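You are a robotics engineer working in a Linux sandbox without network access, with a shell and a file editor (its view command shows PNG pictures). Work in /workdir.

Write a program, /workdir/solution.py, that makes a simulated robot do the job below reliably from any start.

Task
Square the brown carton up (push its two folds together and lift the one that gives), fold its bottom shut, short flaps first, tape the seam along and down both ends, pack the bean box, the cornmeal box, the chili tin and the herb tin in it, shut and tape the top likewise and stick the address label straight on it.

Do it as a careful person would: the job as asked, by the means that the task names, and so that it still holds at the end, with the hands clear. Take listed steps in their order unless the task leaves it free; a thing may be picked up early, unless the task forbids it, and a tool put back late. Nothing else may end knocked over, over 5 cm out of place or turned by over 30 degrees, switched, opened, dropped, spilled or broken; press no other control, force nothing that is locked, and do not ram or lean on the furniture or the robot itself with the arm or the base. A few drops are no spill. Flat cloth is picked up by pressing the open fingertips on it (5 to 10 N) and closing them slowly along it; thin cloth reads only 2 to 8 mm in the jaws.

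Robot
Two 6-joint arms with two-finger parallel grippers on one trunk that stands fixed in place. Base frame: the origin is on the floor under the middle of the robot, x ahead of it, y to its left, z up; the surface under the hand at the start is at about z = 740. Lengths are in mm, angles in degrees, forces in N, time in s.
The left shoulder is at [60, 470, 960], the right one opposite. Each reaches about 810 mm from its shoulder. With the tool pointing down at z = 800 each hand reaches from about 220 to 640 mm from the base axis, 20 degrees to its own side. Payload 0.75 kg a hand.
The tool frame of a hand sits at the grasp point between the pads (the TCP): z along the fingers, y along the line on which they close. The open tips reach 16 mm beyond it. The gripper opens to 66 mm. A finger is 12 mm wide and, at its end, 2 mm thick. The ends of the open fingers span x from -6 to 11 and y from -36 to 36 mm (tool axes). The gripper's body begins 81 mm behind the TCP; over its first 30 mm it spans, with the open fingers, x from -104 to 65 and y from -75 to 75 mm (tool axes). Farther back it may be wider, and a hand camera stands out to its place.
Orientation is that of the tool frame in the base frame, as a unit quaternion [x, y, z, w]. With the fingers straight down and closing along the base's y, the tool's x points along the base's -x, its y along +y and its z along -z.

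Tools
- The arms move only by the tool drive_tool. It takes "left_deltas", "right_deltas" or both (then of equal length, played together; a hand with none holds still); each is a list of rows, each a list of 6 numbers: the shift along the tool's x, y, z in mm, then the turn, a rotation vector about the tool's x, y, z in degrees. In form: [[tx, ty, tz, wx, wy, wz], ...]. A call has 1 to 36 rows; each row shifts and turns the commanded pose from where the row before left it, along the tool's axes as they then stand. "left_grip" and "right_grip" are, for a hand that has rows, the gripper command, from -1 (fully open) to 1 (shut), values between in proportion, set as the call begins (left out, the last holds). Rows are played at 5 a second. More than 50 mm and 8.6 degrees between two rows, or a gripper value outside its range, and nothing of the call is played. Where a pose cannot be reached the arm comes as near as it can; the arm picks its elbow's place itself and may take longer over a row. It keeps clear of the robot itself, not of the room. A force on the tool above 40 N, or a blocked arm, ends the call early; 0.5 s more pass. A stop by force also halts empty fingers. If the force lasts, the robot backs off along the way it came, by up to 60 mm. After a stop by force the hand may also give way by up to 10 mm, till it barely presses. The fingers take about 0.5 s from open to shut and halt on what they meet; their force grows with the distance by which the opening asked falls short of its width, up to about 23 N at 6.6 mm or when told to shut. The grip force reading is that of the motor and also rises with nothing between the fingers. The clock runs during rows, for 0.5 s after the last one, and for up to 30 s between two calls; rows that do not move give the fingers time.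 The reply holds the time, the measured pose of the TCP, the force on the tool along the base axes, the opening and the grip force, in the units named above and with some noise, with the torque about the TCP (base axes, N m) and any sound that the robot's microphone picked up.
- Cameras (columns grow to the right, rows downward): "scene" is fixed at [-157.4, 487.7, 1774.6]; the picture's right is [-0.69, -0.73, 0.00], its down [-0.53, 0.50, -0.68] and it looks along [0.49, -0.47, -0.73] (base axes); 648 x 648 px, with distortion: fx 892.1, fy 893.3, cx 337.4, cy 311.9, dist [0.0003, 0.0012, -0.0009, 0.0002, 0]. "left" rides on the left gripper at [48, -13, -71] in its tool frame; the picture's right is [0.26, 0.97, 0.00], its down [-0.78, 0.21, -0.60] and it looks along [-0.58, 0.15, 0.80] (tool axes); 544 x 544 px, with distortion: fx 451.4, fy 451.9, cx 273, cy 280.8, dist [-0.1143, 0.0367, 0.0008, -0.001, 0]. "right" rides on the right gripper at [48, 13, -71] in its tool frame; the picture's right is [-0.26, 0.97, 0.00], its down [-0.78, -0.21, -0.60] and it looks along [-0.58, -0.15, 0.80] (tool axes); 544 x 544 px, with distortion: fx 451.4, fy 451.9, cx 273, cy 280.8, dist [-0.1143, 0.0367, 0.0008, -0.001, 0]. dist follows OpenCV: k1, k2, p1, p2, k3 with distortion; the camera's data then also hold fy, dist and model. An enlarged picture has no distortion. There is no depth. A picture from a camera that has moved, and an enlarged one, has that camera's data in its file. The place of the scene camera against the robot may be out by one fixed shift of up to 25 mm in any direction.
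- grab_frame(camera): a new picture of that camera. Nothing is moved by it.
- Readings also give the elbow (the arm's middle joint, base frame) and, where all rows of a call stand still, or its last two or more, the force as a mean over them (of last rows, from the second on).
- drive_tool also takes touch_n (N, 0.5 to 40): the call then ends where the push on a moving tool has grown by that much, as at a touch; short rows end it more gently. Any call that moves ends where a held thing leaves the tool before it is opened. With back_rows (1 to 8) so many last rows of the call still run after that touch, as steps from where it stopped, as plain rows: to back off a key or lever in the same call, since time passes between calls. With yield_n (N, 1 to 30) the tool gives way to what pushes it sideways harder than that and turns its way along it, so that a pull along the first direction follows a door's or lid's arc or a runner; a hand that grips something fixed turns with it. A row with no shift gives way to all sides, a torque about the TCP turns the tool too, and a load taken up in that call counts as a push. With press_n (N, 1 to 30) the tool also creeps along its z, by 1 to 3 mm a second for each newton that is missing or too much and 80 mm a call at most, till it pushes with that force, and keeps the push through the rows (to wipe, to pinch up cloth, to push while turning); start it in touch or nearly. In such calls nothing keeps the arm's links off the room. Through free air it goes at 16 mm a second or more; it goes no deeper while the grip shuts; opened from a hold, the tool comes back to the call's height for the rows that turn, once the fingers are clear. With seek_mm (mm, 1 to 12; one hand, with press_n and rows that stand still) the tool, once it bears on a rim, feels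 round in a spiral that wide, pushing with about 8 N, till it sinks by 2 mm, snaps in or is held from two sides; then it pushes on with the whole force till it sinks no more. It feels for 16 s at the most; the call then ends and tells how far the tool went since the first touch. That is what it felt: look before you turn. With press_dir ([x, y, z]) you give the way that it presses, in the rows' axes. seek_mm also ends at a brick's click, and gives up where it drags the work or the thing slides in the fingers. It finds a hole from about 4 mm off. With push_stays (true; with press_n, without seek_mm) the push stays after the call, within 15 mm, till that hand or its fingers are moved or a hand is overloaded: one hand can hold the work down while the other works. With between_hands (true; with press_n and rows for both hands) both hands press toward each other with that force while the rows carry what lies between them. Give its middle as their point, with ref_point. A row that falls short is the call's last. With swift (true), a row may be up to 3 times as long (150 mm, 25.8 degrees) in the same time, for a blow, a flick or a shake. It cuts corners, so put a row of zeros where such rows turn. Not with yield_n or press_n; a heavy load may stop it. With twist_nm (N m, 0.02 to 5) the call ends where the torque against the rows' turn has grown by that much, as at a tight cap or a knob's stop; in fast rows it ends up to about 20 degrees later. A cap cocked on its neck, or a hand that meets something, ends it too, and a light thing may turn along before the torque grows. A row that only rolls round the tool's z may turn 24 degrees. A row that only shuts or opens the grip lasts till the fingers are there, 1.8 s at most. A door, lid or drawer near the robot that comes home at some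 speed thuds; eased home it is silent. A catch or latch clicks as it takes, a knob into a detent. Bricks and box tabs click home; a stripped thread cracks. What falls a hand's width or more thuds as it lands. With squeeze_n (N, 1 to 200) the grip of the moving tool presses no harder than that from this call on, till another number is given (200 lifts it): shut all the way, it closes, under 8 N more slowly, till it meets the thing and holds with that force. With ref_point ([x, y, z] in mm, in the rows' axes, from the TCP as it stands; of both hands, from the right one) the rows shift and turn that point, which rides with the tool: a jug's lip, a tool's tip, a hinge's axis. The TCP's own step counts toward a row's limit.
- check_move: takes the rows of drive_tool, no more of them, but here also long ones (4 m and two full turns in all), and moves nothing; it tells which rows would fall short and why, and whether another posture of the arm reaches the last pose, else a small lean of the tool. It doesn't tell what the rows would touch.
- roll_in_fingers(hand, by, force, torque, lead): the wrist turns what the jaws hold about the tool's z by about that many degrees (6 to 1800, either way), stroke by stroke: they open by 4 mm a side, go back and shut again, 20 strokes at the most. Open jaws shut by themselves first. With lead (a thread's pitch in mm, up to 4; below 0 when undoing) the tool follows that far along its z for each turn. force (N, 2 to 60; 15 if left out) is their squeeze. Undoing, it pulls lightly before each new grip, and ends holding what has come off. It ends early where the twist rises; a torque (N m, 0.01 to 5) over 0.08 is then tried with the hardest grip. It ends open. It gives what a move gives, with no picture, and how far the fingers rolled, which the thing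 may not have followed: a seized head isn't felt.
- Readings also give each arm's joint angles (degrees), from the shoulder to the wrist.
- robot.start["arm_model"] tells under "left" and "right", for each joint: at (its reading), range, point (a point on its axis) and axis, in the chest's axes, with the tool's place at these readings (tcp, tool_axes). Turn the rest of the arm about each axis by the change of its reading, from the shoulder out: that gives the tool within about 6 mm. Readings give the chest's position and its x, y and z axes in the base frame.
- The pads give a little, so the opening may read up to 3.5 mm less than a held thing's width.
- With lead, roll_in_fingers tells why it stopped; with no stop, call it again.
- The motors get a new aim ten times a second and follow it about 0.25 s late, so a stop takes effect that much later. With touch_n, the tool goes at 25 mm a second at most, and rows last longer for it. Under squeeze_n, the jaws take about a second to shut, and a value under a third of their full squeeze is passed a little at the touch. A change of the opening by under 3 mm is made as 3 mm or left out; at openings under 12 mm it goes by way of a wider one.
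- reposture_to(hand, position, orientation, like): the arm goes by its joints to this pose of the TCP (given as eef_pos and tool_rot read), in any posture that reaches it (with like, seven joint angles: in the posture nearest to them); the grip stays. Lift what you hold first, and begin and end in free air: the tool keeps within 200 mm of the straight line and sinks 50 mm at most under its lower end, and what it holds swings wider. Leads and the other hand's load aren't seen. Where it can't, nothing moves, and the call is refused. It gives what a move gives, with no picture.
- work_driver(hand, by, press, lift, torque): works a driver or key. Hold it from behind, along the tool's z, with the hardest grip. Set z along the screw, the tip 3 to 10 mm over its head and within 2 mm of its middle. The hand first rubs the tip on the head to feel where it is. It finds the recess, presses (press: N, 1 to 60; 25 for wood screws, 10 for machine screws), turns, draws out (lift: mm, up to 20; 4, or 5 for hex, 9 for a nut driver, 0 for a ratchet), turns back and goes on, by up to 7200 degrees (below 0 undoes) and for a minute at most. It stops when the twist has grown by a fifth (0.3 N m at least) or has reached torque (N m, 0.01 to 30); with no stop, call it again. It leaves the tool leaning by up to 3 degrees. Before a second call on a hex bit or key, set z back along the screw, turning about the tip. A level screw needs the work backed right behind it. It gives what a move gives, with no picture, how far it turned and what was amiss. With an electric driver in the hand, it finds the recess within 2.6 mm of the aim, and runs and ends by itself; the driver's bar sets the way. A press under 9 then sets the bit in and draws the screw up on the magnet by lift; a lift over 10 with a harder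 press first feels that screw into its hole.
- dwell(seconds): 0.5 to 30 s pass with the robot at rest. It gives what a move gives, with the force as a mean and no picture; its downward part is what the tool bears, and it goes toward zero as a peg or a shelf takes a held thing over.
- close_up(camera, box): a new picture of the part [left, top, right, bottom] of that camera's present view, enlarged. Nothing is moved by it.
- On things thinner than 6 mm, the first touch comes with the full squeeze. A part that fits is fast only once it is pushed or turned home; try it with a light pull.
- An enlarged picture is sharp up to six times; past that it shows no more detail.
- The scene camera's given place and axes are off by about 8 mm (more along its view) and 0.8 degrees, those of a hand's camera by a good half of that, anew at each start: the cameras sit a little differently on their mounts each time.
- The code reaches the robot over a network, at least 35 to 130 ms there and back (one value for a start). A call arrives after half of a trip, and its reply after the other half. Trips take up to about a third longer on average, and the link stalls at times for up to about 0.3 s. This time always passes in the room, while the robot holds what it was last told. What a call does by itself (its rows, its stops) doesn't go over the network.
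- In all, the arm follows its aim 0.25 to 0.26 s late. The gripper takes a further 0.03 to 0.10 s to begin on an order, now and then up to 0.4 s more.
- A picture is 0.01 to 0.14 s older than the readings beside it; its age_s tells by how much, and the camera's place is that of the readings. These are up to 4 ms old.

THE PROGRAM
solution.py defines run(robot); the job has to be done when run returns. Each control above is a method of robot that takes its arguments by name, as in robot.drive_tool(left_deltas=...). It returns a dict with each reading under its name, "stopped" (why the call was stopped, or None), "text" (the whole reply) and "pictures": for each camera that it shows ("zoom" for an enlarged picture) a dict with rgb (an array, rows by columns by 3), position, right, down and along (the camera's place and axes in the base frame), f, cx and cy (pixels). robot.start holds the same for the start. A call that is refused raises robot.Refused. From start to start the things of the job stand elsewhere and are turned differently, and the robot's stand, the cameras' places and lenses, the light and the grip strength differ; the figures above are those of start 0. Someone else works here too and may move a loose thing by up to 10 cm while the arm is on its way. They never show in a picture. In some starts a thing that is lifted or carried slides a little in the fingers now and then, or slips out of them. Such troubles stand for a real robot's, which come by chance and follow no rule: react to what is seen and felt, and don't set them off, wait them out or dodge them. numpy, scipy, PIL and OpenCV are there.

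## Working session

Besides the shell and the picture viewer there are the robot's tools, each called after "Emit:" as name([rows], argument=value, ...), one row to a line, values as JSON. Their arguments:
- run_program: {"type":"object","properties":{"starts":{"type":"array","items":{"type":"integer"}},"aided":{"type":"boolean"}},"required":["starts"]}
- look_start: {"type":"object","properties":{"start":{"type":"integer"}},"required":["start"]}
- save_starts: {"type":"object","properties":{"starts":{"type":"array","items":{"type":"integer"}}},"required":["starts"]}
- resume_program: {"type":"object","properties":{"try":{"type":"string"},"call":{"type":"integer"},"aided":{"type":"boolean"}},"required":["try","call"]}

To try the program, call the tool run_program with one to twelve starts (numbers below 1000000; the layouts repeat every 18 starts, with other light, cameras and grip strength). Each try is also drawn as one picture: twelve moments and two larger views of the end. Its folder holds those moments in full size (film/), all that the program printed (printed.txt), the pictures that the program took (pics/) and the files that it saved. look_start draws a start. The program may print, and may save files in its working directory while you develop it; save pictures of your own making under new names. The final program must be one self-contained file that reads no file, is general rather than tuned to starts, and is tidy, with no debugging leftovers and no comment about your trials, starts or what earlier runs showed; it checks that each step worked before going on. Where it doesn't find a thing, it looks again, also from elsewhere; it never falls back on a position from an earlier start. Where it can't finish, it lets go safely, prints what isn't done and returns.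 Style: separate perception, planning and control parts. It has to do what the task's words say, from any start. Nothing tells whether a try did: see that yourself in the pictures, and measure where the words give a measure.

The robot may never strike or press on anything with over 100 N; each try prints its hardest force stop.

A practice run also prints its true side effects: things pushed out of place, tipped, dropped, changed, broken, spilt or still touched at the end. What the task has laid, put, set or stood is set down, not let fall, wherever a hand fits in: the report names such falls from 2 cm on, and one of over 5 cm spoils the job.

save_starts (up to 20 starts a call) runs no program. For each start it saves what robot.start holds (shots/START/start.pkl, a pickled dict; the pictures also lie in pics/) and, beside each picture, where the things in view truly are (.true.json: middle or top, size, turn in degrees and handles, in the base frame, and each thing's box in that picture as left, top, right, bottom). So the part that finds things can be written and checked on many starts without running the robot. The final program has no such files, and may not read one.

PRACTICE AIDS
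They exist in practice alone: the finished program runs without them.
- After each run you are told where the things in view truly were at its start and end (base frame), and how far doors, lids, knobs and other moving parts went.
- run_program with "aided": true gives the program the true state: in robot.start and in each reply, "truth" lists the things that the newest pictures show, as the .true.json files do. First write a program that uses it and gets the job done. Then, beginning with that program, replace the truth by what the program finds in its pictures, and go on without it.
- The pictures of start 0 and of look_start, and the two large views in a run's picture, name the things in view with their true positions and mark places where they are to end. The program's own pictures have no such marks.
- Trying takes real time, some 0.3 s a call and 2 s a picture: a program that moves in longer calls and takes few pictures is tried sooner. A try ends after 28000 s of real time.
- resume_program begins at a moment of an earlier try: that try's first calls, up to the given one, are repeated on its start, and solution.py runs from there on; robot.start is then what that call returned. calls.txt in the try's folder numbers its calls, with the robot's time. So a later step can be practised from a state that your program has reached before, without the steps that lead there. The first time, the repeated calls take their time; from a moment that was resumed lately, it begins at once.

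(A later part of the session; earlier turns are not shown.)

```bash
cd /workdir; sed -n 1,340p parts/70_job.py
```

```text
# ======================================================================================================================
# The job
# ======================================================================================================================

# From where the standing carton is looked at, in this order: hand, azimuth, tilt and distance.
VIEWPOINTS = [("left", -60, 55, 400), ("right", 150, 12, 350), ("right", 75, 66, 380), ("left", -80, 30, 380),
              ("right", 40, 45, 420), ("left", -35, 45, 420)]
# From where the tape on each face is looked at, and by how much it differs from the card at the least.
TAPE_VIEWPOINTS = {TOP: [("right", 150, 12, 350), ("right", 100, 42, 300), ("left", -80, 42, 300), ("right", 60, 20, 300)],
                   FAR: [("right", 135, 45, 280), ("right", 170, 25, 280)],
                   NEAR: [("right", 45, 45, 280), ("left", -45, 45, 300)]}
TAPE_CONTRAST = 0.12
# The walls warm the light inside the carton by about this much.
INSIDE_CAST = vec(0.22, 0)


class Job(Worker):
    """The steps of the job, each of which checks its own outcome."""

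    RETRIES = 11

    def __init__(self, robot):
        super().__init__(robot)
        self.sites = self.lying = self.holding = self.gun_home = None
        self.hook_rise, self.squeeze_torque, self.label_laid = -0.7, 7.6, False

    def attempt(self, step):
        """Does a step; after trouble it frees the hands, looks at the carton again and does what is left of the step."""
        for retry in range(self.RETRIES + 1):
            try:
                if retry:
                    self.recover()
                return step()
            except Trouble:
                if retry == self.RETRIES:
                    raise

    def free_hands(self):
        """Draws both hands back from the work and puts down what they carry. A peeled label has no place but the carton."""
        for hand in ("right", "left"):
            if self.arms[hand].load is None and 0.5 < self.hands.opening(hand) < 8:
                self.hands.grip(hand, 30)
            if hand == "left":
                self.let_up()
            self.back_off(hand)
        for hand, arm in self.arms.items():
            if arm.load is not None and arm.load.name != "label":
                self.check_hold(hand)
                if arm.load.name in GOODS:
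                    self.set_down(hand, self.scene.spots[arm.load.name])
                else:
                    self.put_gun_back()

    def recover(self):
        self.free_hands()
        if self.scene.carton is not None and self.scene.carton.pose.z[2] > 0.5:
            self.sight_carton([hand for hand in HANDS if self.arms[hand].load is None])

    def give_up(self):
        """Leaves the work with the hands empty and clear, as far as they can be got so."""
        for act in (self.free_hands, self.free_hands, self.finish):
            with contextlib.suppress(Trouble):
                act()

    def seek(self, name):
        self.let_up()
        return super().seek(name)

    def stands_in(self, name, room):
        return gap_between(self.scene.blocks_of(name), room) < -8

    def make_room(self):
        """Chooses where to work, and moves the goods that stand there, or that could not be fetched once the carton does."""
        spots, kinds = self.scene.spots, self.scene.kinds
        self.sites = choose_sites(self.spaces([*GOODS, "flat carton", "table"]), spots["flat carton"])
        room = working_room(self.sites, spots["flat carton"])
        carton = Carton.standing(upright_spot(self.sites.station), 90, (0, -28, 0, -28), True).blocks()

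        def later(name):
            return self.spaces([name, "flat carton"], carton)["left"]

        for _ in range(2 * len(GOODS)):
            hindering = [name for name in GOODS if self.stands_in(name, room)]
            remote = [name for name in GOODS if best_grasp(later(name), spots[name], goods_grasps(kinds[name]))[0] < 6]
            if not any(self.bring(name, later(name), goods_grasps(kinds[name], (0, 12, -12)), room) for name in hindering + remote):
                break
        if hindering:
            raise Trouble("the goods could not be put aside")

    def sight_flat(self):
        last = self.scene.spots["flat carton"]
        self.park("left")
        view = self.look("right", last @ vec(0, -HALF_WIDTH, 0), 30, 12, 420)
        spot = find([view], FLAT, last, 130, 45) or self.seek("flat carton")
        (x, y, yaw), _, _ = fit_outline([view], "brown", lambda v: Carton.lying(level(v[0], v[1], TABLE, v[2]), 2).solids(),
                                        (*spot.p[:2], spot.yaw), (8, 8, 3), (9, 6, 4, 3))
        self.scene.spots["flat carton"] = level(x, y, TABLE, yaw)
        return self.scene.spots["flat carton"]

    def place_flat(self):
        """Drags the flat carton, one end at a time, to where both hands reach its folds; gives its spot."""
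        goal = self.sites.flat
        for _ in range(8):
            spot = self.sight_flat()
            misses = {along: norm(goal @ (Y * along) - spot @ (Y * along)) for along in (70, -220)}
            if max(misses.values()) < 14:
                return spot
            along = 70 if misses[70] > 14 else -220
            space = self.space("right", ["flat carton", "table"], 0)
            ways = [[flat_drag(spot.blend(goal, share), along, turn) for share in (0, 0.5, 1)] for turn in range(0, 360, 30)]
            way = max(ways, key=lambda poses: space.rate(poses) - abs(self.arms["right"].chain.solve(poses[0])[5]) / 50)
            self.travel("right", way[0].moved(Z * 40), 0)
            self.hands.move({"right": way[0].moved(Z * 3)}, step=12)
            self.hands.move({"right": way[:1] * 5 + way[1:]}, step=10, press_n=6)
            self.hands.withdraw("right", Z * 50)
        raise Trouble("the flat carton could not be drawn into place")

    def sight_tube(self, spot):
        """Finds the lying carton, however far it is open; gives its spot and its corner's angle."""
        def build(values):
            return Carton.lying(level(*values[:2], TABLE, values[2]), values[3])

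        starts = [(spot.p[0], spot.p[1] + shift, spot.yaw, corner) for corner in range(2, 136, 22) for shift in (-50, 0, 50, 100)]
        views, middle = [], spot @ vec(-30, 0, 75)
        for round_ in range(2):
            views += [self.look("right", middle, 40 + 40 * round_, 35, 400), self.look("left", middle, -55 - 25 * round_, 45, 420)]
            values = find_carton(views, build, starts, (16, 16, 5, 10))
            if values is not None:
                self.scene.spots.pop("flat carton", None)
                self.scene.carton, self.lying = build(values), level(*values[:2], TABLE, values[2])
                return self.lying, max(values[3], 2)
        raise Trouble("the carton is not to be made out")

    def lift_fold(self, spot, corner):
        """Pushes the folds together and lifts the right one.

        That takes a hook at just the fold's height: lower, the carton comes up flat; higher, the hook slips over it.
        """
        hands, rise = self.hands, self.hook_rise
        outward = {hand: spot.y * SIDE[hand] for hand in HANDS}
        starts = {"left": fold_stop(spot, corner).moved(outward["left"] * 8),
                  "right": fold_hook(spot, corner).moved(outward["right"] * 8 + Z * rise)}

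        def squeeze(stages):
            hands.move({"left": [pressing(fold_stop(spot, angle), force * outward["right"] - 3 * Z) for angle, force in stages],
                        "right": [pressing(fold_hook(spot, angle).moved(Z * rise * (angle < 20)), force * outward["left"])
                                  for angle, force in stages]}, step=7)

        for hand, opening in (("right", FULL_OPENING), ("left", 0)):
            self.travel(hand, starts[hand].ahead(-50), opening)
        hands.move({hand: starts[hand].moved(Z * 6) for hand in HANDS}, step=12)
        hands.move({"left": pressing(starts["left"], -3 * Z), "right": starts["right"]}, step=4)
        hands.settle("right")
        most = squeeze_limit(spot, self.squeeze_torque)
        stages = (2.1, 12), (4, 0.9 * most), (10, most), (20, 16), (32, 9), (45, 5)
        squeeze([(corner, 3)] + [stage for stage in stages if stage[0] > corner])
        view = self.snap("right")
        if max((corner, 45), key=lambda angle: likeness([view], "brown", Carton.lying(spot, angle).solids())) < 45:
            span = norm(hands.pose("left") @ FINGERTIP - hands.pose("right") @ (FINGERTIP - Y * FULL_OPENING / 2))
            if span > 2 * (HALF_LENGTH + HALF_WIDTH) - 10:
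                self.hook_rise, self.squeeze_torque = rise + 2, 8.8
                squeeze([(20, 3), (corner, 0)])
            else:
                self.hook_rise = rise - 2.5
            hands.move({hand: self.hands.pose(hand).moved(outward[hand] * 10).ahead(-50) for hand in HANDS})
            raise Trouble("the fold did not give")

    def bend_over(self, spot, corner):
        """Opens the carton on, and bends it so far past square that it springs back to square; gives its spot."""
        hands, tube = self.hands, spot.moved(spot.y * ((self.sites.tube.p - spot.p) @ spot.y))
        stages = [(spot.blend(tube, share), corner + (90 - corner) * share) for share in np.linspace(0.1, 1, 10)]
        hands.move({"left": [pressing(fold_stop(*stage).moved(Z * 3), -4 * spot.y) for stage in stages],
                    "right": [pressing(fold_hook(*stage), 4 * spot.y) for stage in stages]}, step=12)
        hands.move({"right": pressing(top_drag(tube, 90), 4 * spot.y - 18 * Z)}, step=5, turn=3)
        away = fold_stop(tube, 90).ahead(-30)
        hands.move({"left": [away, away.moved(tube.y * 110 + Z * 130)]})
        hands.move({"right": [pressing(top_drag(tube, angle), np.interp(angle, (100, 135), (-18, -7)) * Z + 3 * spot.y)
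                              for angle in np.linspace(94, 135, 10)]}, step=8)
        hands.call("dwell", seconds=8)
        hands.move({"right": [pressing(top_drag(tube, angle), -4 * Z) for angle in np.linspace(130, 105, 6)]
                    + [top_drag(tube, 100).moved(Z * 50)]}, step=12)
        return tube

    def square(self):
        spot, corner = (None, 2) if self.lying is None else self.sight_tube(self.lying)
        if corner < 6:
            self.scene.spots.setdefault("flat carton", spot)
            self.scene.carton = None
            spot = self.lying = self.place_flat()
        if corner < 80:
            self.lift_fold(spot, corner)
            self.lying = self.bend_over(spot, max(corner, 45))
            self.scene.carton = Carton.lying(self.lying, 90)
            if self.sight_tube(self.lying)[1] < 80:
                raise Trouble("the carton would not stay square")

    def stand(self):
        """Takes the tube by a short flap and stands it on the station, bottom up."""
        hands, tube = self.hands, self.scene.carton
        if tube.pose.z[2] < 0.5:
            goal, pinch = Carton.standing(self.sites.station, tube.corner, (0, 0, 0, 0), False), flap_pinch(tube)
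            self.park("left")
            self.travel("right", (tube.pose @ pinch).ahead(-40), 40)
            hands.move({"right": tube.pose @ pinch}, step=12)
            if not 0.5 < hands.grip("right", 0, squeeze_n=200) < 7:
                hands.move({"right": (tube.pose @ pinch).ahead(-40)}, opening={"right": 40})
                self.sight_tube(self.lying)
                raise Trouble("the flap is not in the hand")
            hands.move({"right": [frame @ pinch for frame in turning_up(tube, goal)]}, step=20)
            self.scene.carton = goal
            hands.move({"right": goal.pose @ pinch}, step=6)
            hands.grip("right", 30)
            hands.move({"right": (goal.pose @ pinch).ahead(-50)}, step=15)
        self.sight_carton()

    def sight_carton(self, hands=HANDS):
        """Finds the standing carton again: where it is, how square it is and how its upper flaps stand."""
        known = self.scene.carton

        def build(values):
            return Carton(level(*values[:2], known.pose.p[2], values[2]), values[3], values[4:], known.lower)

        place = vec(*known.pose.p[:2], known.pose.yaw, known.corner)
        starts = [np.r_[place, known.upper]]
        starts += [np.r_[place, known.with_flaps({side: angle}).upper] for side in range(4) for angle in (0, 45)]
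        starts += [np.r_[place, known.with_flaps({LEFT: 53, RIGHT: 53}).upper]]
        views = []
        for hand, *viewpoint in (entry for entry in VIEWPOINTS if entry[0] in hands):
            views.append(self.look(hand, known.pose.p - Z * 25, *viewpoint))
            if len(views) == 3:
                starts += [starts[0] + np.r_[x, y, np.zeros(6)] for x in (-60, 0, 60) for y in (-60, 0, 60)]
            values = find_carton(views, build, starts, (12, 12, 4, 3, 12, 12, 12, 12)) if len(views) > 1 else None
            if values is not None:
                self.scene.carton = build(values)
                return self.scene.carton
        raise Trouble("the carton is not to be made out")

    def fold_short(self, side):
        """Bends a short flap so far in that it stays nearly shut."""
        hands, carton = self.hands, self.scene.carton
        farthest = 131 if carton.lower.any() else 138

        def pull(angle, depth):
            return flap_pull(carton, side, angle, 1, 1 if side == FAR else -1, depth, 46 if side == FAR else 42)

        first = max(carton.upper[side] - 4, -10)
        self.travel("right", pull(first, -35), 0)
        hands.move({"right": [pull(angle, np.interp(angle, (first, first + 3, 30, 60), (0, 8, 6, 2)))
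                              for angle in np.r_[first, np.linspace(first + 3, farthest, 24)]]}, step=10)
        hands.call("dwell", seconds=6)
        hands.move({"right": [pull(122, 0), pull(108, 0), pull(108, -130)]})
        self.scene.carton = carton.with_flaps({side: 78})

    def fold_shorts(self):
        for side in (FAR, NEAR):
            if self.scene.carton.upper[side] < 65:
                self.park("left")
                self.fold_short(side)
                if self.sight_carton().upper[side] < 65:
                    raise Trouble("a short flap did not stay in")

    def fold_longs(self):
        """Folds the long flaps over the short ones, which the right hand holds down till the first one covers them.

        Ends with the left hand holding both shut.
        """
        hands, carton = self.hands, self.scene.carton

        def push(side, first, last, depth):
            return [flap_push(carton, side, angle, depth) for angle in np.linspace(first, last, int(abs(last - first) / 5) + 2)]

        covered = max(carton.upper[[LEFT, RIGHT]]) > 28
        if covered:
            carton = self.scene.carton = carton.with_flaps({side: min(carton.upper[side], 40) for side in (LEFT, RIGHT)})
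        else:
            self.travel("right", short_flap_hold(carton, 110), FULL_OPENING)
        self.travel("left", flap_push(carton, LEFT, carton.upper[LEFT], -25), 0)
        if not covered:
            hands.move({"right": short_flap_hold(carton, 35)})
            hands.move({"right": short_flap_hold(carton, -6)}, step=6)
            hands.move({"left": push(LEFT, carton.upper[LEFT], 35, 6)}, step=8, hold=1)
            hands.move({"right": [short_flap_hold(carton, 40), short_flap_hold(carton, 110),
                                  short_flap_hold(carton, 120).moved(-carton.pose.y * 100)]})
        hands.move({"left": push(LEFT, carton.upper[LEFT] if covered else 35, 88, 3)}, step=10, hold=8)
        keep = [flap_keep(carton, angle, np.interp(angle, (50, 90), (0, 8))) for angle in range(27, 91, 7)]
        hands.move({"left": push(LEFT, 80, 32, -7) + [keep[0].pose.moved(Z * 30)] + keep}, step=12)
        self.scene.carton = carton.with_flaps({LEFT: 85})
        self.travel("right", flap_push(carton, RIGHT, carton.upper[RIGHT], -25), 0)
        hands.move({"right": push(RIGHT, carton.upper[RIGHT], 50, 6) + push(RIGHT, 55, 85, 3) + [seam_hold(carton, -1)]}, step=8)
        hands.call("dwell", seconds=3)
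        hands.move({"left": [keep[-1].pose.moved(carton.pose.y * y + Z * z) for y, z in ((5, 30), (50, 110))]}, step=15)
        self.scene.carton = carton.with_flaps({LEFT: 88, RIGHT: 85, FAR: 88, NEAR: 88})
        self.hold_down(self.sight_carton(["left"]), -55)
        hands.move({"right": [seam_hold(carton, 35), seam_hold(carton, 70).moved(-carton.pose.y * 70)]})
        self.scene.carton = self.scene.carton.with_flaps(dict.fromkeys(range(4), 90))
        if min(self.sight_carton(["right"]).upper[[LEFT, RIGHT]]) < 70:
            raise Trouble("a long flap did not stay shut")

    def hold_down(self, carton, along):
        """The left hand presses both long flaps shut, and the carton onto the table."""
        if self.holding != along:
            self.let_up()
            self.travel("left", straddle(carton, along, 75).moved(carton.pose.y * 6), FULL_OPENING)
            self.holding = along
            self.hands.move({"left": [straddle(carton, along, 8), pressing(straddle(carton, along, 0), -22 * Z)]}, step=10)

    def let_up(self):
        if self.holding is not None:
            carton, along, self.holding = self.scene.carton, self.holding, None
            self.hands.move({"left": [straddle(carton, along, 30), straddle(carton, along, 75).moved(carton.pose.y * 150)]})

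    def sight_gun(self):
        spot = self.scene.spots["tape gun"]
        spot = self.verify(self.look("right", spot @ vec(-160, 40, 40), spot.yaw, 20, 340), "tape gun")
        self.gun_home = self.gun_home or spot
        return spot

    def swing_gun_home(self):
        """Brings the gun back from where it has fallen, whichever side up; it hangs by its tail on the way. Gives its spot."""
        hands, scene = self.hands, self.scene
        space = Space(self.arms["right"], scene.blocks(["tape gun"]), self.arms["left"], 44)
        up, down = plan_gun_swing(space, scene.spots["tape gun"], scene.kinds["tape gun"] is not GUN, self.gun_home)
        self.travel("right", up[0], 44)
        hands.settle("right")
        hands.move({"right": up[1]}, step=12)
        try:
            for force in (7, 16):
                hands.grip("right", 0, squeeze_n=force)
            hands.move({"right": up[2:] + [self.arms["right"].chain.solve(down[0])] + down[1:-1]}, step=16)
            scene.spots["tape gun"], scene.kinds["tape gun"] = self.gun_home, GUN
        finally:
            hands.grip("right", 44)
        hands.move({"right": down[-1]}, step=15)
        return self.sight_gun()

    def take_gun(self):
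        """Lifts the gun by its handle, and lets it sink in the fingers till its tail rests against the hand."""
        hands, arm, spot = self.hands, self.arms["right"], self.sight_gun()
        space = self.space("right", ["tape gun", "table"], 48)
        if self.scene.kinds["tape gun"] is not GUN or space.rate(gun_poses(handy_gun_spot(arm.chain, spot))) < -8:
```

```bash
cd /workdir; sed -n 341,700p parts/70_job.py; cat parts/80_run.py
```

```text
            spot = self.swing_gun_home()
        pose = handy_gun_spot(arm.chain, spot).moved(Z * GUN_HEIGHT) @ GUN_GRASP
        self.travel("right", pose.ahead(-90), 48)
        hands.settle("right")
        hands.move({"right": pose}, step=15)
        balls = np.vstack([block.balls() for block in blocks_of(GUN, GUN_HELD.inv() @ Pose(-Z * GUN_HEIGHT))])
        self.grasp("right", Load("tape gun", GUN_HELD, balls, GUN_WEIGHT, GUN_HELD.inv() @ GUN_CENTRE), 7, 200)
        hands.move({"right": pose.moved(Z * 120)}, step=15, hold=4)
        self.check_hold("right")

    def put_gun_back(self):
        """Lowers the gun onto its place; one that has slid in the fingers touches down early."""
        hands, arm = self.hands, self.arms["right"]
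        spot = handy_gun_spot(arm.chain, self.gun_home)
        pose = spot.moved(Z * GUN_HEIGHT) @ GUN_HELD
        if arm.q[4] < 0:
            self.turn_wrist(gun_at(self.scene.carton, TOP, -HALF_LENGTH - CARD - ROLLER, 120).pose)
        self.travel("right", pose.moved(Z * 110), without=["tape gun"])
        hands.move({"right": pose.moved(Z * 55)}, step=20)
        hands.settle("right")
        with contextlib.suppress(Stopped):
            hands.move({"right": pose.moved(Z * 7)}, step=6, touch_n=20)
        arm.load, self.scene.spots["tape gun"] = None, spot
        hands.grip("right", 40)
        hands.move({"right": [arm.aim.ahead(-40), arm.aim.ahead(-110)]}, step=15)

    def stow_gun(self):
        """Sees to it that the gun lies as it did."""
        def astray(spot):
            shift = norm(spot @ GUN_CENTRE - self.gun_home @ GUN_CENTRE)
            return self.scene.kinds["tape gun"] is not GUN or shift > 38 or abs(wrap(spot.yaw - self.gun_home.yaw)) > 22

        if astray(self.sight_gun()) and astray(self.swing_gun_home()):
            raise Trouble("the tape gun is not in its place")

    def roll(self, carton, face, places, force):
        """Rolls the gun through places along and above the seam; it makes up for the arm's lag, and presses harder where
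        no tape comes off.

        Yields for each place how far it lies from the last rip, and how far the hand has gone on for want of a surface.
        """
        hands, roller, shift, taken = self.hands, GUN_HELD.inv().p, np.zeros(3), vec(*places[0])
        into, gains = {FAR: -X, TOP: -Z, NEAR: X}[face], [1.0, 1.08, 1.16]
        for place in places:
            while True:
                goal = gun_at(carton, face, *(place + shift[::2]), gains[0] * vec(*force))
                hands.move({"right": goal._replace(pose=goal.pose.moved(carton.pose.y * shift[1]))}, step=6, turn=2)
                taken = vec(*place) if hands.heard("rip") else taken
                if len(gains) == 1 or norm(place - taken) < 1.1 * TAPE_STRETCH or (face != TOP and place[1] > -4):
                    break
                gains.pop(0)
            error = (hands.pose("right") @ roller - self.arms["right"].aim @ roller) @ carton.pose.R
            if face == NEAR:
                error[2] -= gun_droop(hands.opening("right"))
            shift -= 0.5 * (error + shift) * (into == 0)
            if face == TOP:
                shift[2] += 0.3 * (hands.force("right")[2] + GUN_WEIGHT + gains[0] * force[1])
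            shift = np.clip(shift, -16, 16)
            yield norm(place - taken), error @ into

    def tape_far_end(self, carton):
        """Rolls tape up the far wall and over its rim. Where none comes off, the gun hangs askew: it starts again aside."""
        hands, touch, way = self.hands, HALF_LENGTH + CARD + ROLLER, range(-44, 13, 4)
        self.hold_down(carton, -55)
        self.travel("right", gun_at(carton, FAR, touch + 32, -48).pose)
        for aside in (0, -12, 12, -24, 24):
            aim = carton.moved(carton.pose.y * aside)
            hands.move({"right": gun_at(aim, FAR, touch + 14, -48)}, step=10)
            hands.move({"right": gun_at(aim, FAR, touch, -48, (-4, 0))}, step=5, turn=2)
            for height, (bare, _) in zip(way, self.roll(aim, FAR, [(touch, z) for z in way], (-7.3, 0))):
                if height < -15 and bare > 1.2 * TAPE_STRETCH:
                    break
            else:
                hands.move({"right": [gun_at(aim, FAR, touch + 10, 20), gun_at(aim, FAR, touch + 14, 40)]}, step=8, turn=2)
                return
            hands.move({"right": gun_at(aim, FAR, touch + 14, height)}, step=6, turn=2)

    def tape_top(self, carton, first, drag):
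        """Rolls tape along the seam from a place on; the left hand makes way once half of it holds the flaps.

        drag is the push along the seam that the gun is rocked by. False if the tape stopped coming off.
        """
        hands, top = self.hands, ROLLER + CARD / 2
        if first > -8:
            self.hold_down(carton, -55)
        else:
            self.let_up()
        self.travel("right", gun_at(carton, TOP, first, top + 34).pose)
        hands.move({"right": gun_at(carton, TOP, first, top + 10)}, step=10)
        way = np.r_[first, first, np.arange(first, -HALF_LENGTH - 3, -6)]
        for along, (bare, _) in zip(way, self.roll(carton, TOP, [(x, top) for x in way], (-drag, -13.5))):
            if bare > 2.2 * TAPE_STRETCH or along + bare < TAPE_STRETCH - HALF_LENGTH - 3:
                break
            if along < -8 and bare < TAPE_STRETCH:
                self.let_up()
        hands.move({"right": gun_at(carton, TOP, along, top + 26)}, step=10)
        return bare < 2.2 * TAPE_STRETCH

    def turn_wrist(self, pose):
        """Takes the gun to a pose that needs the wrist bent the other way; through the straight wrist it goes by the joints."""
        arm, bend = self.arms["right"], np.sign(self.arms["right"].q[4])
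        way = arm.chain.turn_over(arm.q, arm.chain.solve(pose, -bend), GUN_HELD.inv().p)
        before, after = ([q for q in way if q[4] * sign > 6] for sign in (bend, -bend))
        self.hands.move({"right": [arm.q, *before]}, step=15)
        self.hands.anchor("right", after[0])
        self.hands.move({"right": after}, step=15)

    def tape_near_end(self, carton):
        """Sets the roller well under the rim, rolls it up there and then down the near wall, and draws the gun away till
        the tape parts.
        """
        hands, touch = self.hands, -HALF_LENGTH - CARD - ROLLER
        self.let_up()
        self.travel("right", gun_at(carton, TOP, touch, 45).pose)
        self.turn_wrist(gun_at(carton, NEAR, touch - 14, 24).pose)
        self.hold_down(carton, 5)
        hands.move({"right": gun_at(carton, NEAR, touch - 14, -28)}, step=10)
        hands.move({"right": gun_at(carton, NEAR, touch, -28, (2, 0))}, step=5, hold=1)
        way = np.r_[-26, -20, -14, -9, -5, -3, np.arange(-8, -44, -5)]
        for height, (_, ahead) in zip(way, self.roll(carton, NEAR, [(touch, z) for z in way], (6.8, -0.5))):
            if ahead > 11:
                break
        hands.move({"right": gun_at(carton, NEAR, touch - 10, height + 6)}, step=6, turn=2)
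        hands.move({"right": [gun_at(carton, NEAR, touch - 14, 20), gun_at(carton, NEAR, touch - 20, 110)]}, step=15)
        self.let_up()

    def sight_tape(self):
        """For each face, the stretches of the seam that have no tape."""
        carton, bare = self.scene.carton, {}
        for face, viewpoints in TAPE_VIEWPOINTS.items():
            stretches = carton.stretches(face)
            contrasts = np.full(len(stretches), np.nan)
            for hand, *viewpoint in viewpoints:
                unseen = [stretch.p for stretch, contrast in zip(stretches, contrasts) if not contrast > TAPE_CONTRAST]
                if unseen:
                    view = self.look(hand, np.mean(unseen, 0), *viewpoint)
                    contrasts = np.fmax(contrasts, [tape_contrast(view, stretch) for stretch in align(view, carton).stretches(face)])
            bare[face] = [stretch for stretch, contrast in zip(stretches, contrasts) if not contrast > TAPE_CONTRAST]
        return bare

    def tape(self):
        """Tapes the seam and both ends, and goes over what is still bare with a fresh hold on the gun.

        The near end is always come to along the top, on which the gun rights itself in the fingers.
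        """
        bare = {face: self.scene.carton.stretches(face) for face in (FAR, TOP, NEAR)}
        for _ in range(3):
            if self.holding is None:
                if min(self.sight_carton().upper[[LEFT, RIGHT]]) < 70:
                    self.fold_longs()
                    bare[TOP] = self.scene.carton.stretches(TOP)
                else:
                    bare = self.sight_tape()
            if not any(bare.values()):
                return
            carton, laid, drag = self.scene.carton, True, 0.5
            self.take_gun()
            if bare[FAR]:
                self.tape_far_end(carton)
                bare[FAR], drag = [], 3.2
            if bare[TOP] or bare[NEAR]:
                along = max([-50] + [(carton.pose.inv() @ stretch.p)[0] for stretch in bare[TOP]])
                laid = self.tape_top(carton, min(along + TAPE_STRETCH, HALF_LENGTH - 10 - 3.5 * drag), drag)
            if bare[NEAR] and laid:
                self.tape_near_end(carton)
            self.put_gun_back()
            if laid:
                self.let_up()
        raise Trouble("the tape did not take")

    def flip(self):
        """Clamps the carton between both hands' fingertips and turns it over in the air.

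        It swings ahead by its weight and friction drags it on past upright, so the hands roll too far and then back.
        The clamping force bends the arms forward, so they aim a little short.
        """
        hands, carton = self.hands, self.scene.carton
        if carton.lower.any():
            return
        found, goal = level(*carton.pose.p[:2], TABLE, carton.pose.yaw), upright_spot(self.sites.station)
        first, last = clamping_spot(self.spaces(["carton"]), found), goal.moved(-X * 8).turned(Z, 2.2)

        def clamp(*stages):
            return {hand: [wall_clamp(spot.moved(Z * rise), hand, gap, roll) for spot, rise, gap, roll in stages]
                    for hand in HANDS}

        for hand, (pose,) in clamp((found, 75, 35, 90)).items():
            self.travel(hand, pose, 0)
        hands.move(clamp((found, 60, 14, 90)), step=15)
        hands.settle(*HANDS)
        if norm(first.p - found.p) > 1:
            hands.move(clamp((found, 60, -7, 90), (found, 68, -7, 90), (first, 68, -7, 90), (first, 60, -7, 90),
                             (first, 60, 14, 90)), step=5)
            self.scene.carton = Carton.standing(first, carton.corner, carton.upper, False)
        hands.move(clamp((first, 0, 14, 90)), step=15)
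        hands.settle(*HANDS)
        hands.move(clamp((first, 0, -8, 90)), step=5, hold=2)
        hands.move(clamp(*((first.blend(last, turn / 225), min(60 + turn, 110), -8, 90 + turn) for turn in range(0, 226, 15)),
                         *((last, 60 + turn, -8, 270 + turn) for turn in (30, 15, 0))), step=15)
        self.scene.carton = Carton.standing(goal, 180 - carton.corner, carton.lower, True)
        hands.move(clamp((last, 15, -8, 270)), step=12)
        hands.move(clamp((last, -2, -8, 270)), step=5, hold=2)
        hands.move(clamp((last, 0, 14, 270)), step=10)
        hands.move(clamp((last, 60, 18, 270), (last, 110, 60, 270)))
        self.sight_carton()

    def bend_longs(self, sense, farthest):
        """Bends both long flaps at once, so that the carton stays put: outward (sense -1) or back in (1)."""
        hands, carton, sides = self.hands, self.scene.carton, {"left": LEFT, "right": RIGHT}

        def touch(hand, angle, depth):
            pose = flap_pull(carton, sides[hand], angle, sense, -sense * SIDE[hand], 0, 46 if sense < 0 else -35)
            return pose.moved(-Z * depth if sense < 0 else -Y * SIDE[hand] * depth)

        starts = {hand: sense * carton.upper[side] for hand, side in sides.items()}
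        for hand in HANDS:
            self.travel(hand, touch(hand, starts[hand], -35), 0)
        hands.move({hand: [touch(hand, angle, 3) for angle in np.linspace(starts[hand], farthest, 12)] for hand in HANDS}, step=8, hold=2)
        hands.move({hand: [touch(hand, angle, -10) for angle in (farthest - 15, farthest - 30)]
                    + [touch(hand, farthest - 30, -10).moved(Z * 60)] for hand in HANDS}, step=15)
        self.scene.carton = carton.with_flaps(dict.fromkeys(sides.values(), sense * (farthest - 27)))
        self.sight_carton()

    def spread(self):
        if max(self.scene.carton.upper[[LEFT, RIGHT]]) > -18:
            self.bend_longs(-1, 63)
        if max(self.scene.carton.upper[[LEFT, RIGHT]]) > -18:
            raise Trouble("the long flaps did not stay spread")

    def unspread(self):
        if min(self.scene.carton.upper[[LEFT, RIGHT]]) < -12:
            self.bend_longs(1, 12)
        if min(self.scene.carton.upper[[LEFT, RIGHT]]) < -12:
            raise Trouble("the long flaps did not stay upright")

    def fetch(self, name):
        """Gets a box or tin into the right hand's reach, putting others aside where they hinder that; gives the grasp."""
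        spots, grasps = self.scene.spots, packing_grasps(self.scene.kinds[name])
        room = [Box(self.scene.carton.pose, (-170, 0, -WALL), (60, HALF_WIDTH + 210, 0)), Box(spots[name], (-170, -90, 0), (170, 90, 50))]
        others = [other for other in GOODS if other != name and other in spots and self.stands_in(other, room)]
        for other in [None, *others]:
            if other:
                self.shift(other, free_places(self.scene, other, room))
            space = self.spaces([name])["right"]
            if best_grasp(space, spots[name], grasps)[0] > 5 or self.bring(name, space, grasps, []):
                return best_grasp(space, spots[name], grasps)[1]
        raise Trouble(f"the {name} cannot be brought to the right hand")

    def pack(self, name):
        """Sets a box or tin into the carton with the right hand."""
        hands, grasp, width = self.hands, self.fetch(name), self.scene.kinds[name].width
        self.park("left")
        self.pick("right", name, grasp)
        pose = packing_pose(self.scene.carton, name, width, grasp)
        self.travel("right", pose.moved(Z * 190), without=[name])
        self.check_hold("right")
        hands.settle("right")
        hands.move({"right": pose.moved(Z * 15)}, step=20)
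        hands.move({"right": pose}, step=5)
        self.arms["right"].load = None
        del self.scene.spots[name]
        hands.grip("right", width + 8)
        hands.move({"right": [pose.ahead(-20), pose.ahead(-20).moved(Z * 170)]}, step=20)

    def pack_all(self):
        for name in GOODS:
            if name in self.scene.spots:
                self.pack(name)
        carton, missing = self.sight_carton(), list(GOODS)
        floor = level(*carton.pose.p[:2], TABLE + 2 * CARD, carton.pose.yaw)
        for azimuth in (150, 30, 270):
            if missing:
                view = self.look("right", floor.p, azimuth, 6, 380)
                view.cast = view.cast + INSIDE_CAST
                missing = [name for name in missing if match([view], self.scene.kinds[name], floor, 95)[1] < 0.42]
        for name in missing:
            self.seek(name)
        if missing:
            raise Trouble(f"the {missing[0]} is not in the carton")

    def peel_label(self, place):
        """The left hand peels the label off its feeder and holds it over a place."""
        hands, arm = self.hands, self.arms["left"]
        if arm.load is None:
            self.park("right")
            view = self.look("left", self.scene.spots["label"].p + Z * LABEL_HEIGHT, -20, 20, 280)
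            feeder = self.verify(view, "label").moved(Z * LABEL_HEIGHT)
            self.travel("left", label_pinch(feeder, -82, 10), 20)
            hands.move({"left": [label_pinch(feeder, -70, 0), label_pinch(feeder, -48, 0)]}, step=6)
            hands.settle("left")
            self.grasp("left", Load("label", BASE, np.array([[0, 0, 50, 40]]), 0, Z * 50), 200)
            hands.move({"left": [label_pinch(feeder, *at) for at in ((-48, 15), (-75, 60), (-85, 110), (-85, 170))]}, step=12)
        hands.move({"left": label_pinch(place, -17, 125)})
        hanging = Box(place @ Pose((-17, 0, 125), rot(Y, 47)), (35, -25, -1), (90, 25, 1))
        for azimuth in (120, 75):
            view = self.look("right", hanging.pose.p, azimuth, 35, 300)
            if np.median(view.sample(view.tint("bright"), view.project(hanging.balls()[:, :3]))) > 0.7:
                return
        arm.load = None
        raise Trouble("the label is not in the hand")

    def lay_label(self, place):
        """The left hand lets the label down on a place, where the right one tacks it."""
        hands = self.hands
        self.travel("right", dab(place, 50, 70).moved(-Y * 130), 0)
        hands.move({"left": label_pinch(place, -17, 100)}, step=10)
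        hands.settle("left")
        hands.move({"left": [label_pinch(place, *at) for at in ((-17, 80), (-17, 66), (-27, 45), (-38, 22), (-42, 13))]}, step=5)
        hands.move({"right": [dab(place, 30, 40).moved(-Y * 20), dab(place, 30, 14)]})
        hands.move({"right": pressing(dab(place, 30, 0), -6 * Z)}, step=4, hold=2)
        self.arms["left"].load, self.label_laid = None, True
        hands.grip("left", 10)
        hands.move({"left": label_pinch(place, -70, 16)}, step=5)
        hands.move({"left": label_pinch(place, -110, 70).moved(Y * 100)})

    def label(self):
        """Sticks the label on the left flap, over the tape's edge, and dabs it down all along."""
        place = self.scene.carton.pose @ Pose((0, 30, CARD / 2))
        if self.label_laid:
            self.travel("right", dab(place, 30, 50), 0)
        else:
            self.peel_label(place)
            self.lay_label(place)
        way = [dab(place, 30, 18)]
        for along in (10, -15, -45, 45):
            way += [dab(place, along, 18), *[pressing(dab(place, along, 0), -6 * Z)] * 3, dab(place, along, 18)]
        self.hands.move({"right": way}, step=8)
        for azimuth in (90, 150):
            spot = find([self.look("right", place.p, azimuth, 15, 330)], STUCK_LABEL, place, 40, 30)
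            if spot is not None and abs(wrap(spot.yaw - place.yaw, 180)) < 8:
                return
        raise Trouble("the label does not lie straight on the carton")

    def finish(self):
        self.park(*HANDS)
# Each step of the job: what it does, and the method of Job that does it.
STEPS = [("finding the things", "survey"), ("making room", "make_room"), ("squaring the carton", "square"),
         ("standing it bottom up", "stand"),
         ("folding the bottom's short flaps", "fold_shorts"), ("folding the bottom's long flaps", "fold_longs"),
         ("taping the bottom", "tape"), ("turning the carton over", "flip"), ("spreading the top flaps", "spread"),
         ("packing", "pack_all"), ("folding the top's short flaps", "fold_shorts"),
         ("raising the top's long flaps", "unspread"), ("folding the top's long flaps", "fold_longs"),
         ("taping the top", "tape"), ("sticking the label on", "label"), ("putting the tape gun back", "stow_gun"),
         ("clearing the hands", "finish")]


def run(robot):
    job = Job(robot)
    for number, (_, method) in enumerate(STEPS):
        try:
            job.attempt(getattr(job, method))
        except Exception as trouble:
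            job.give_up()
            print(f"Stopped: {trouble}. Not done: {', '.join(what for what, _ in STEPS[number:])}.")
            return
    print("The carton is packed, taped and labelled.")
```

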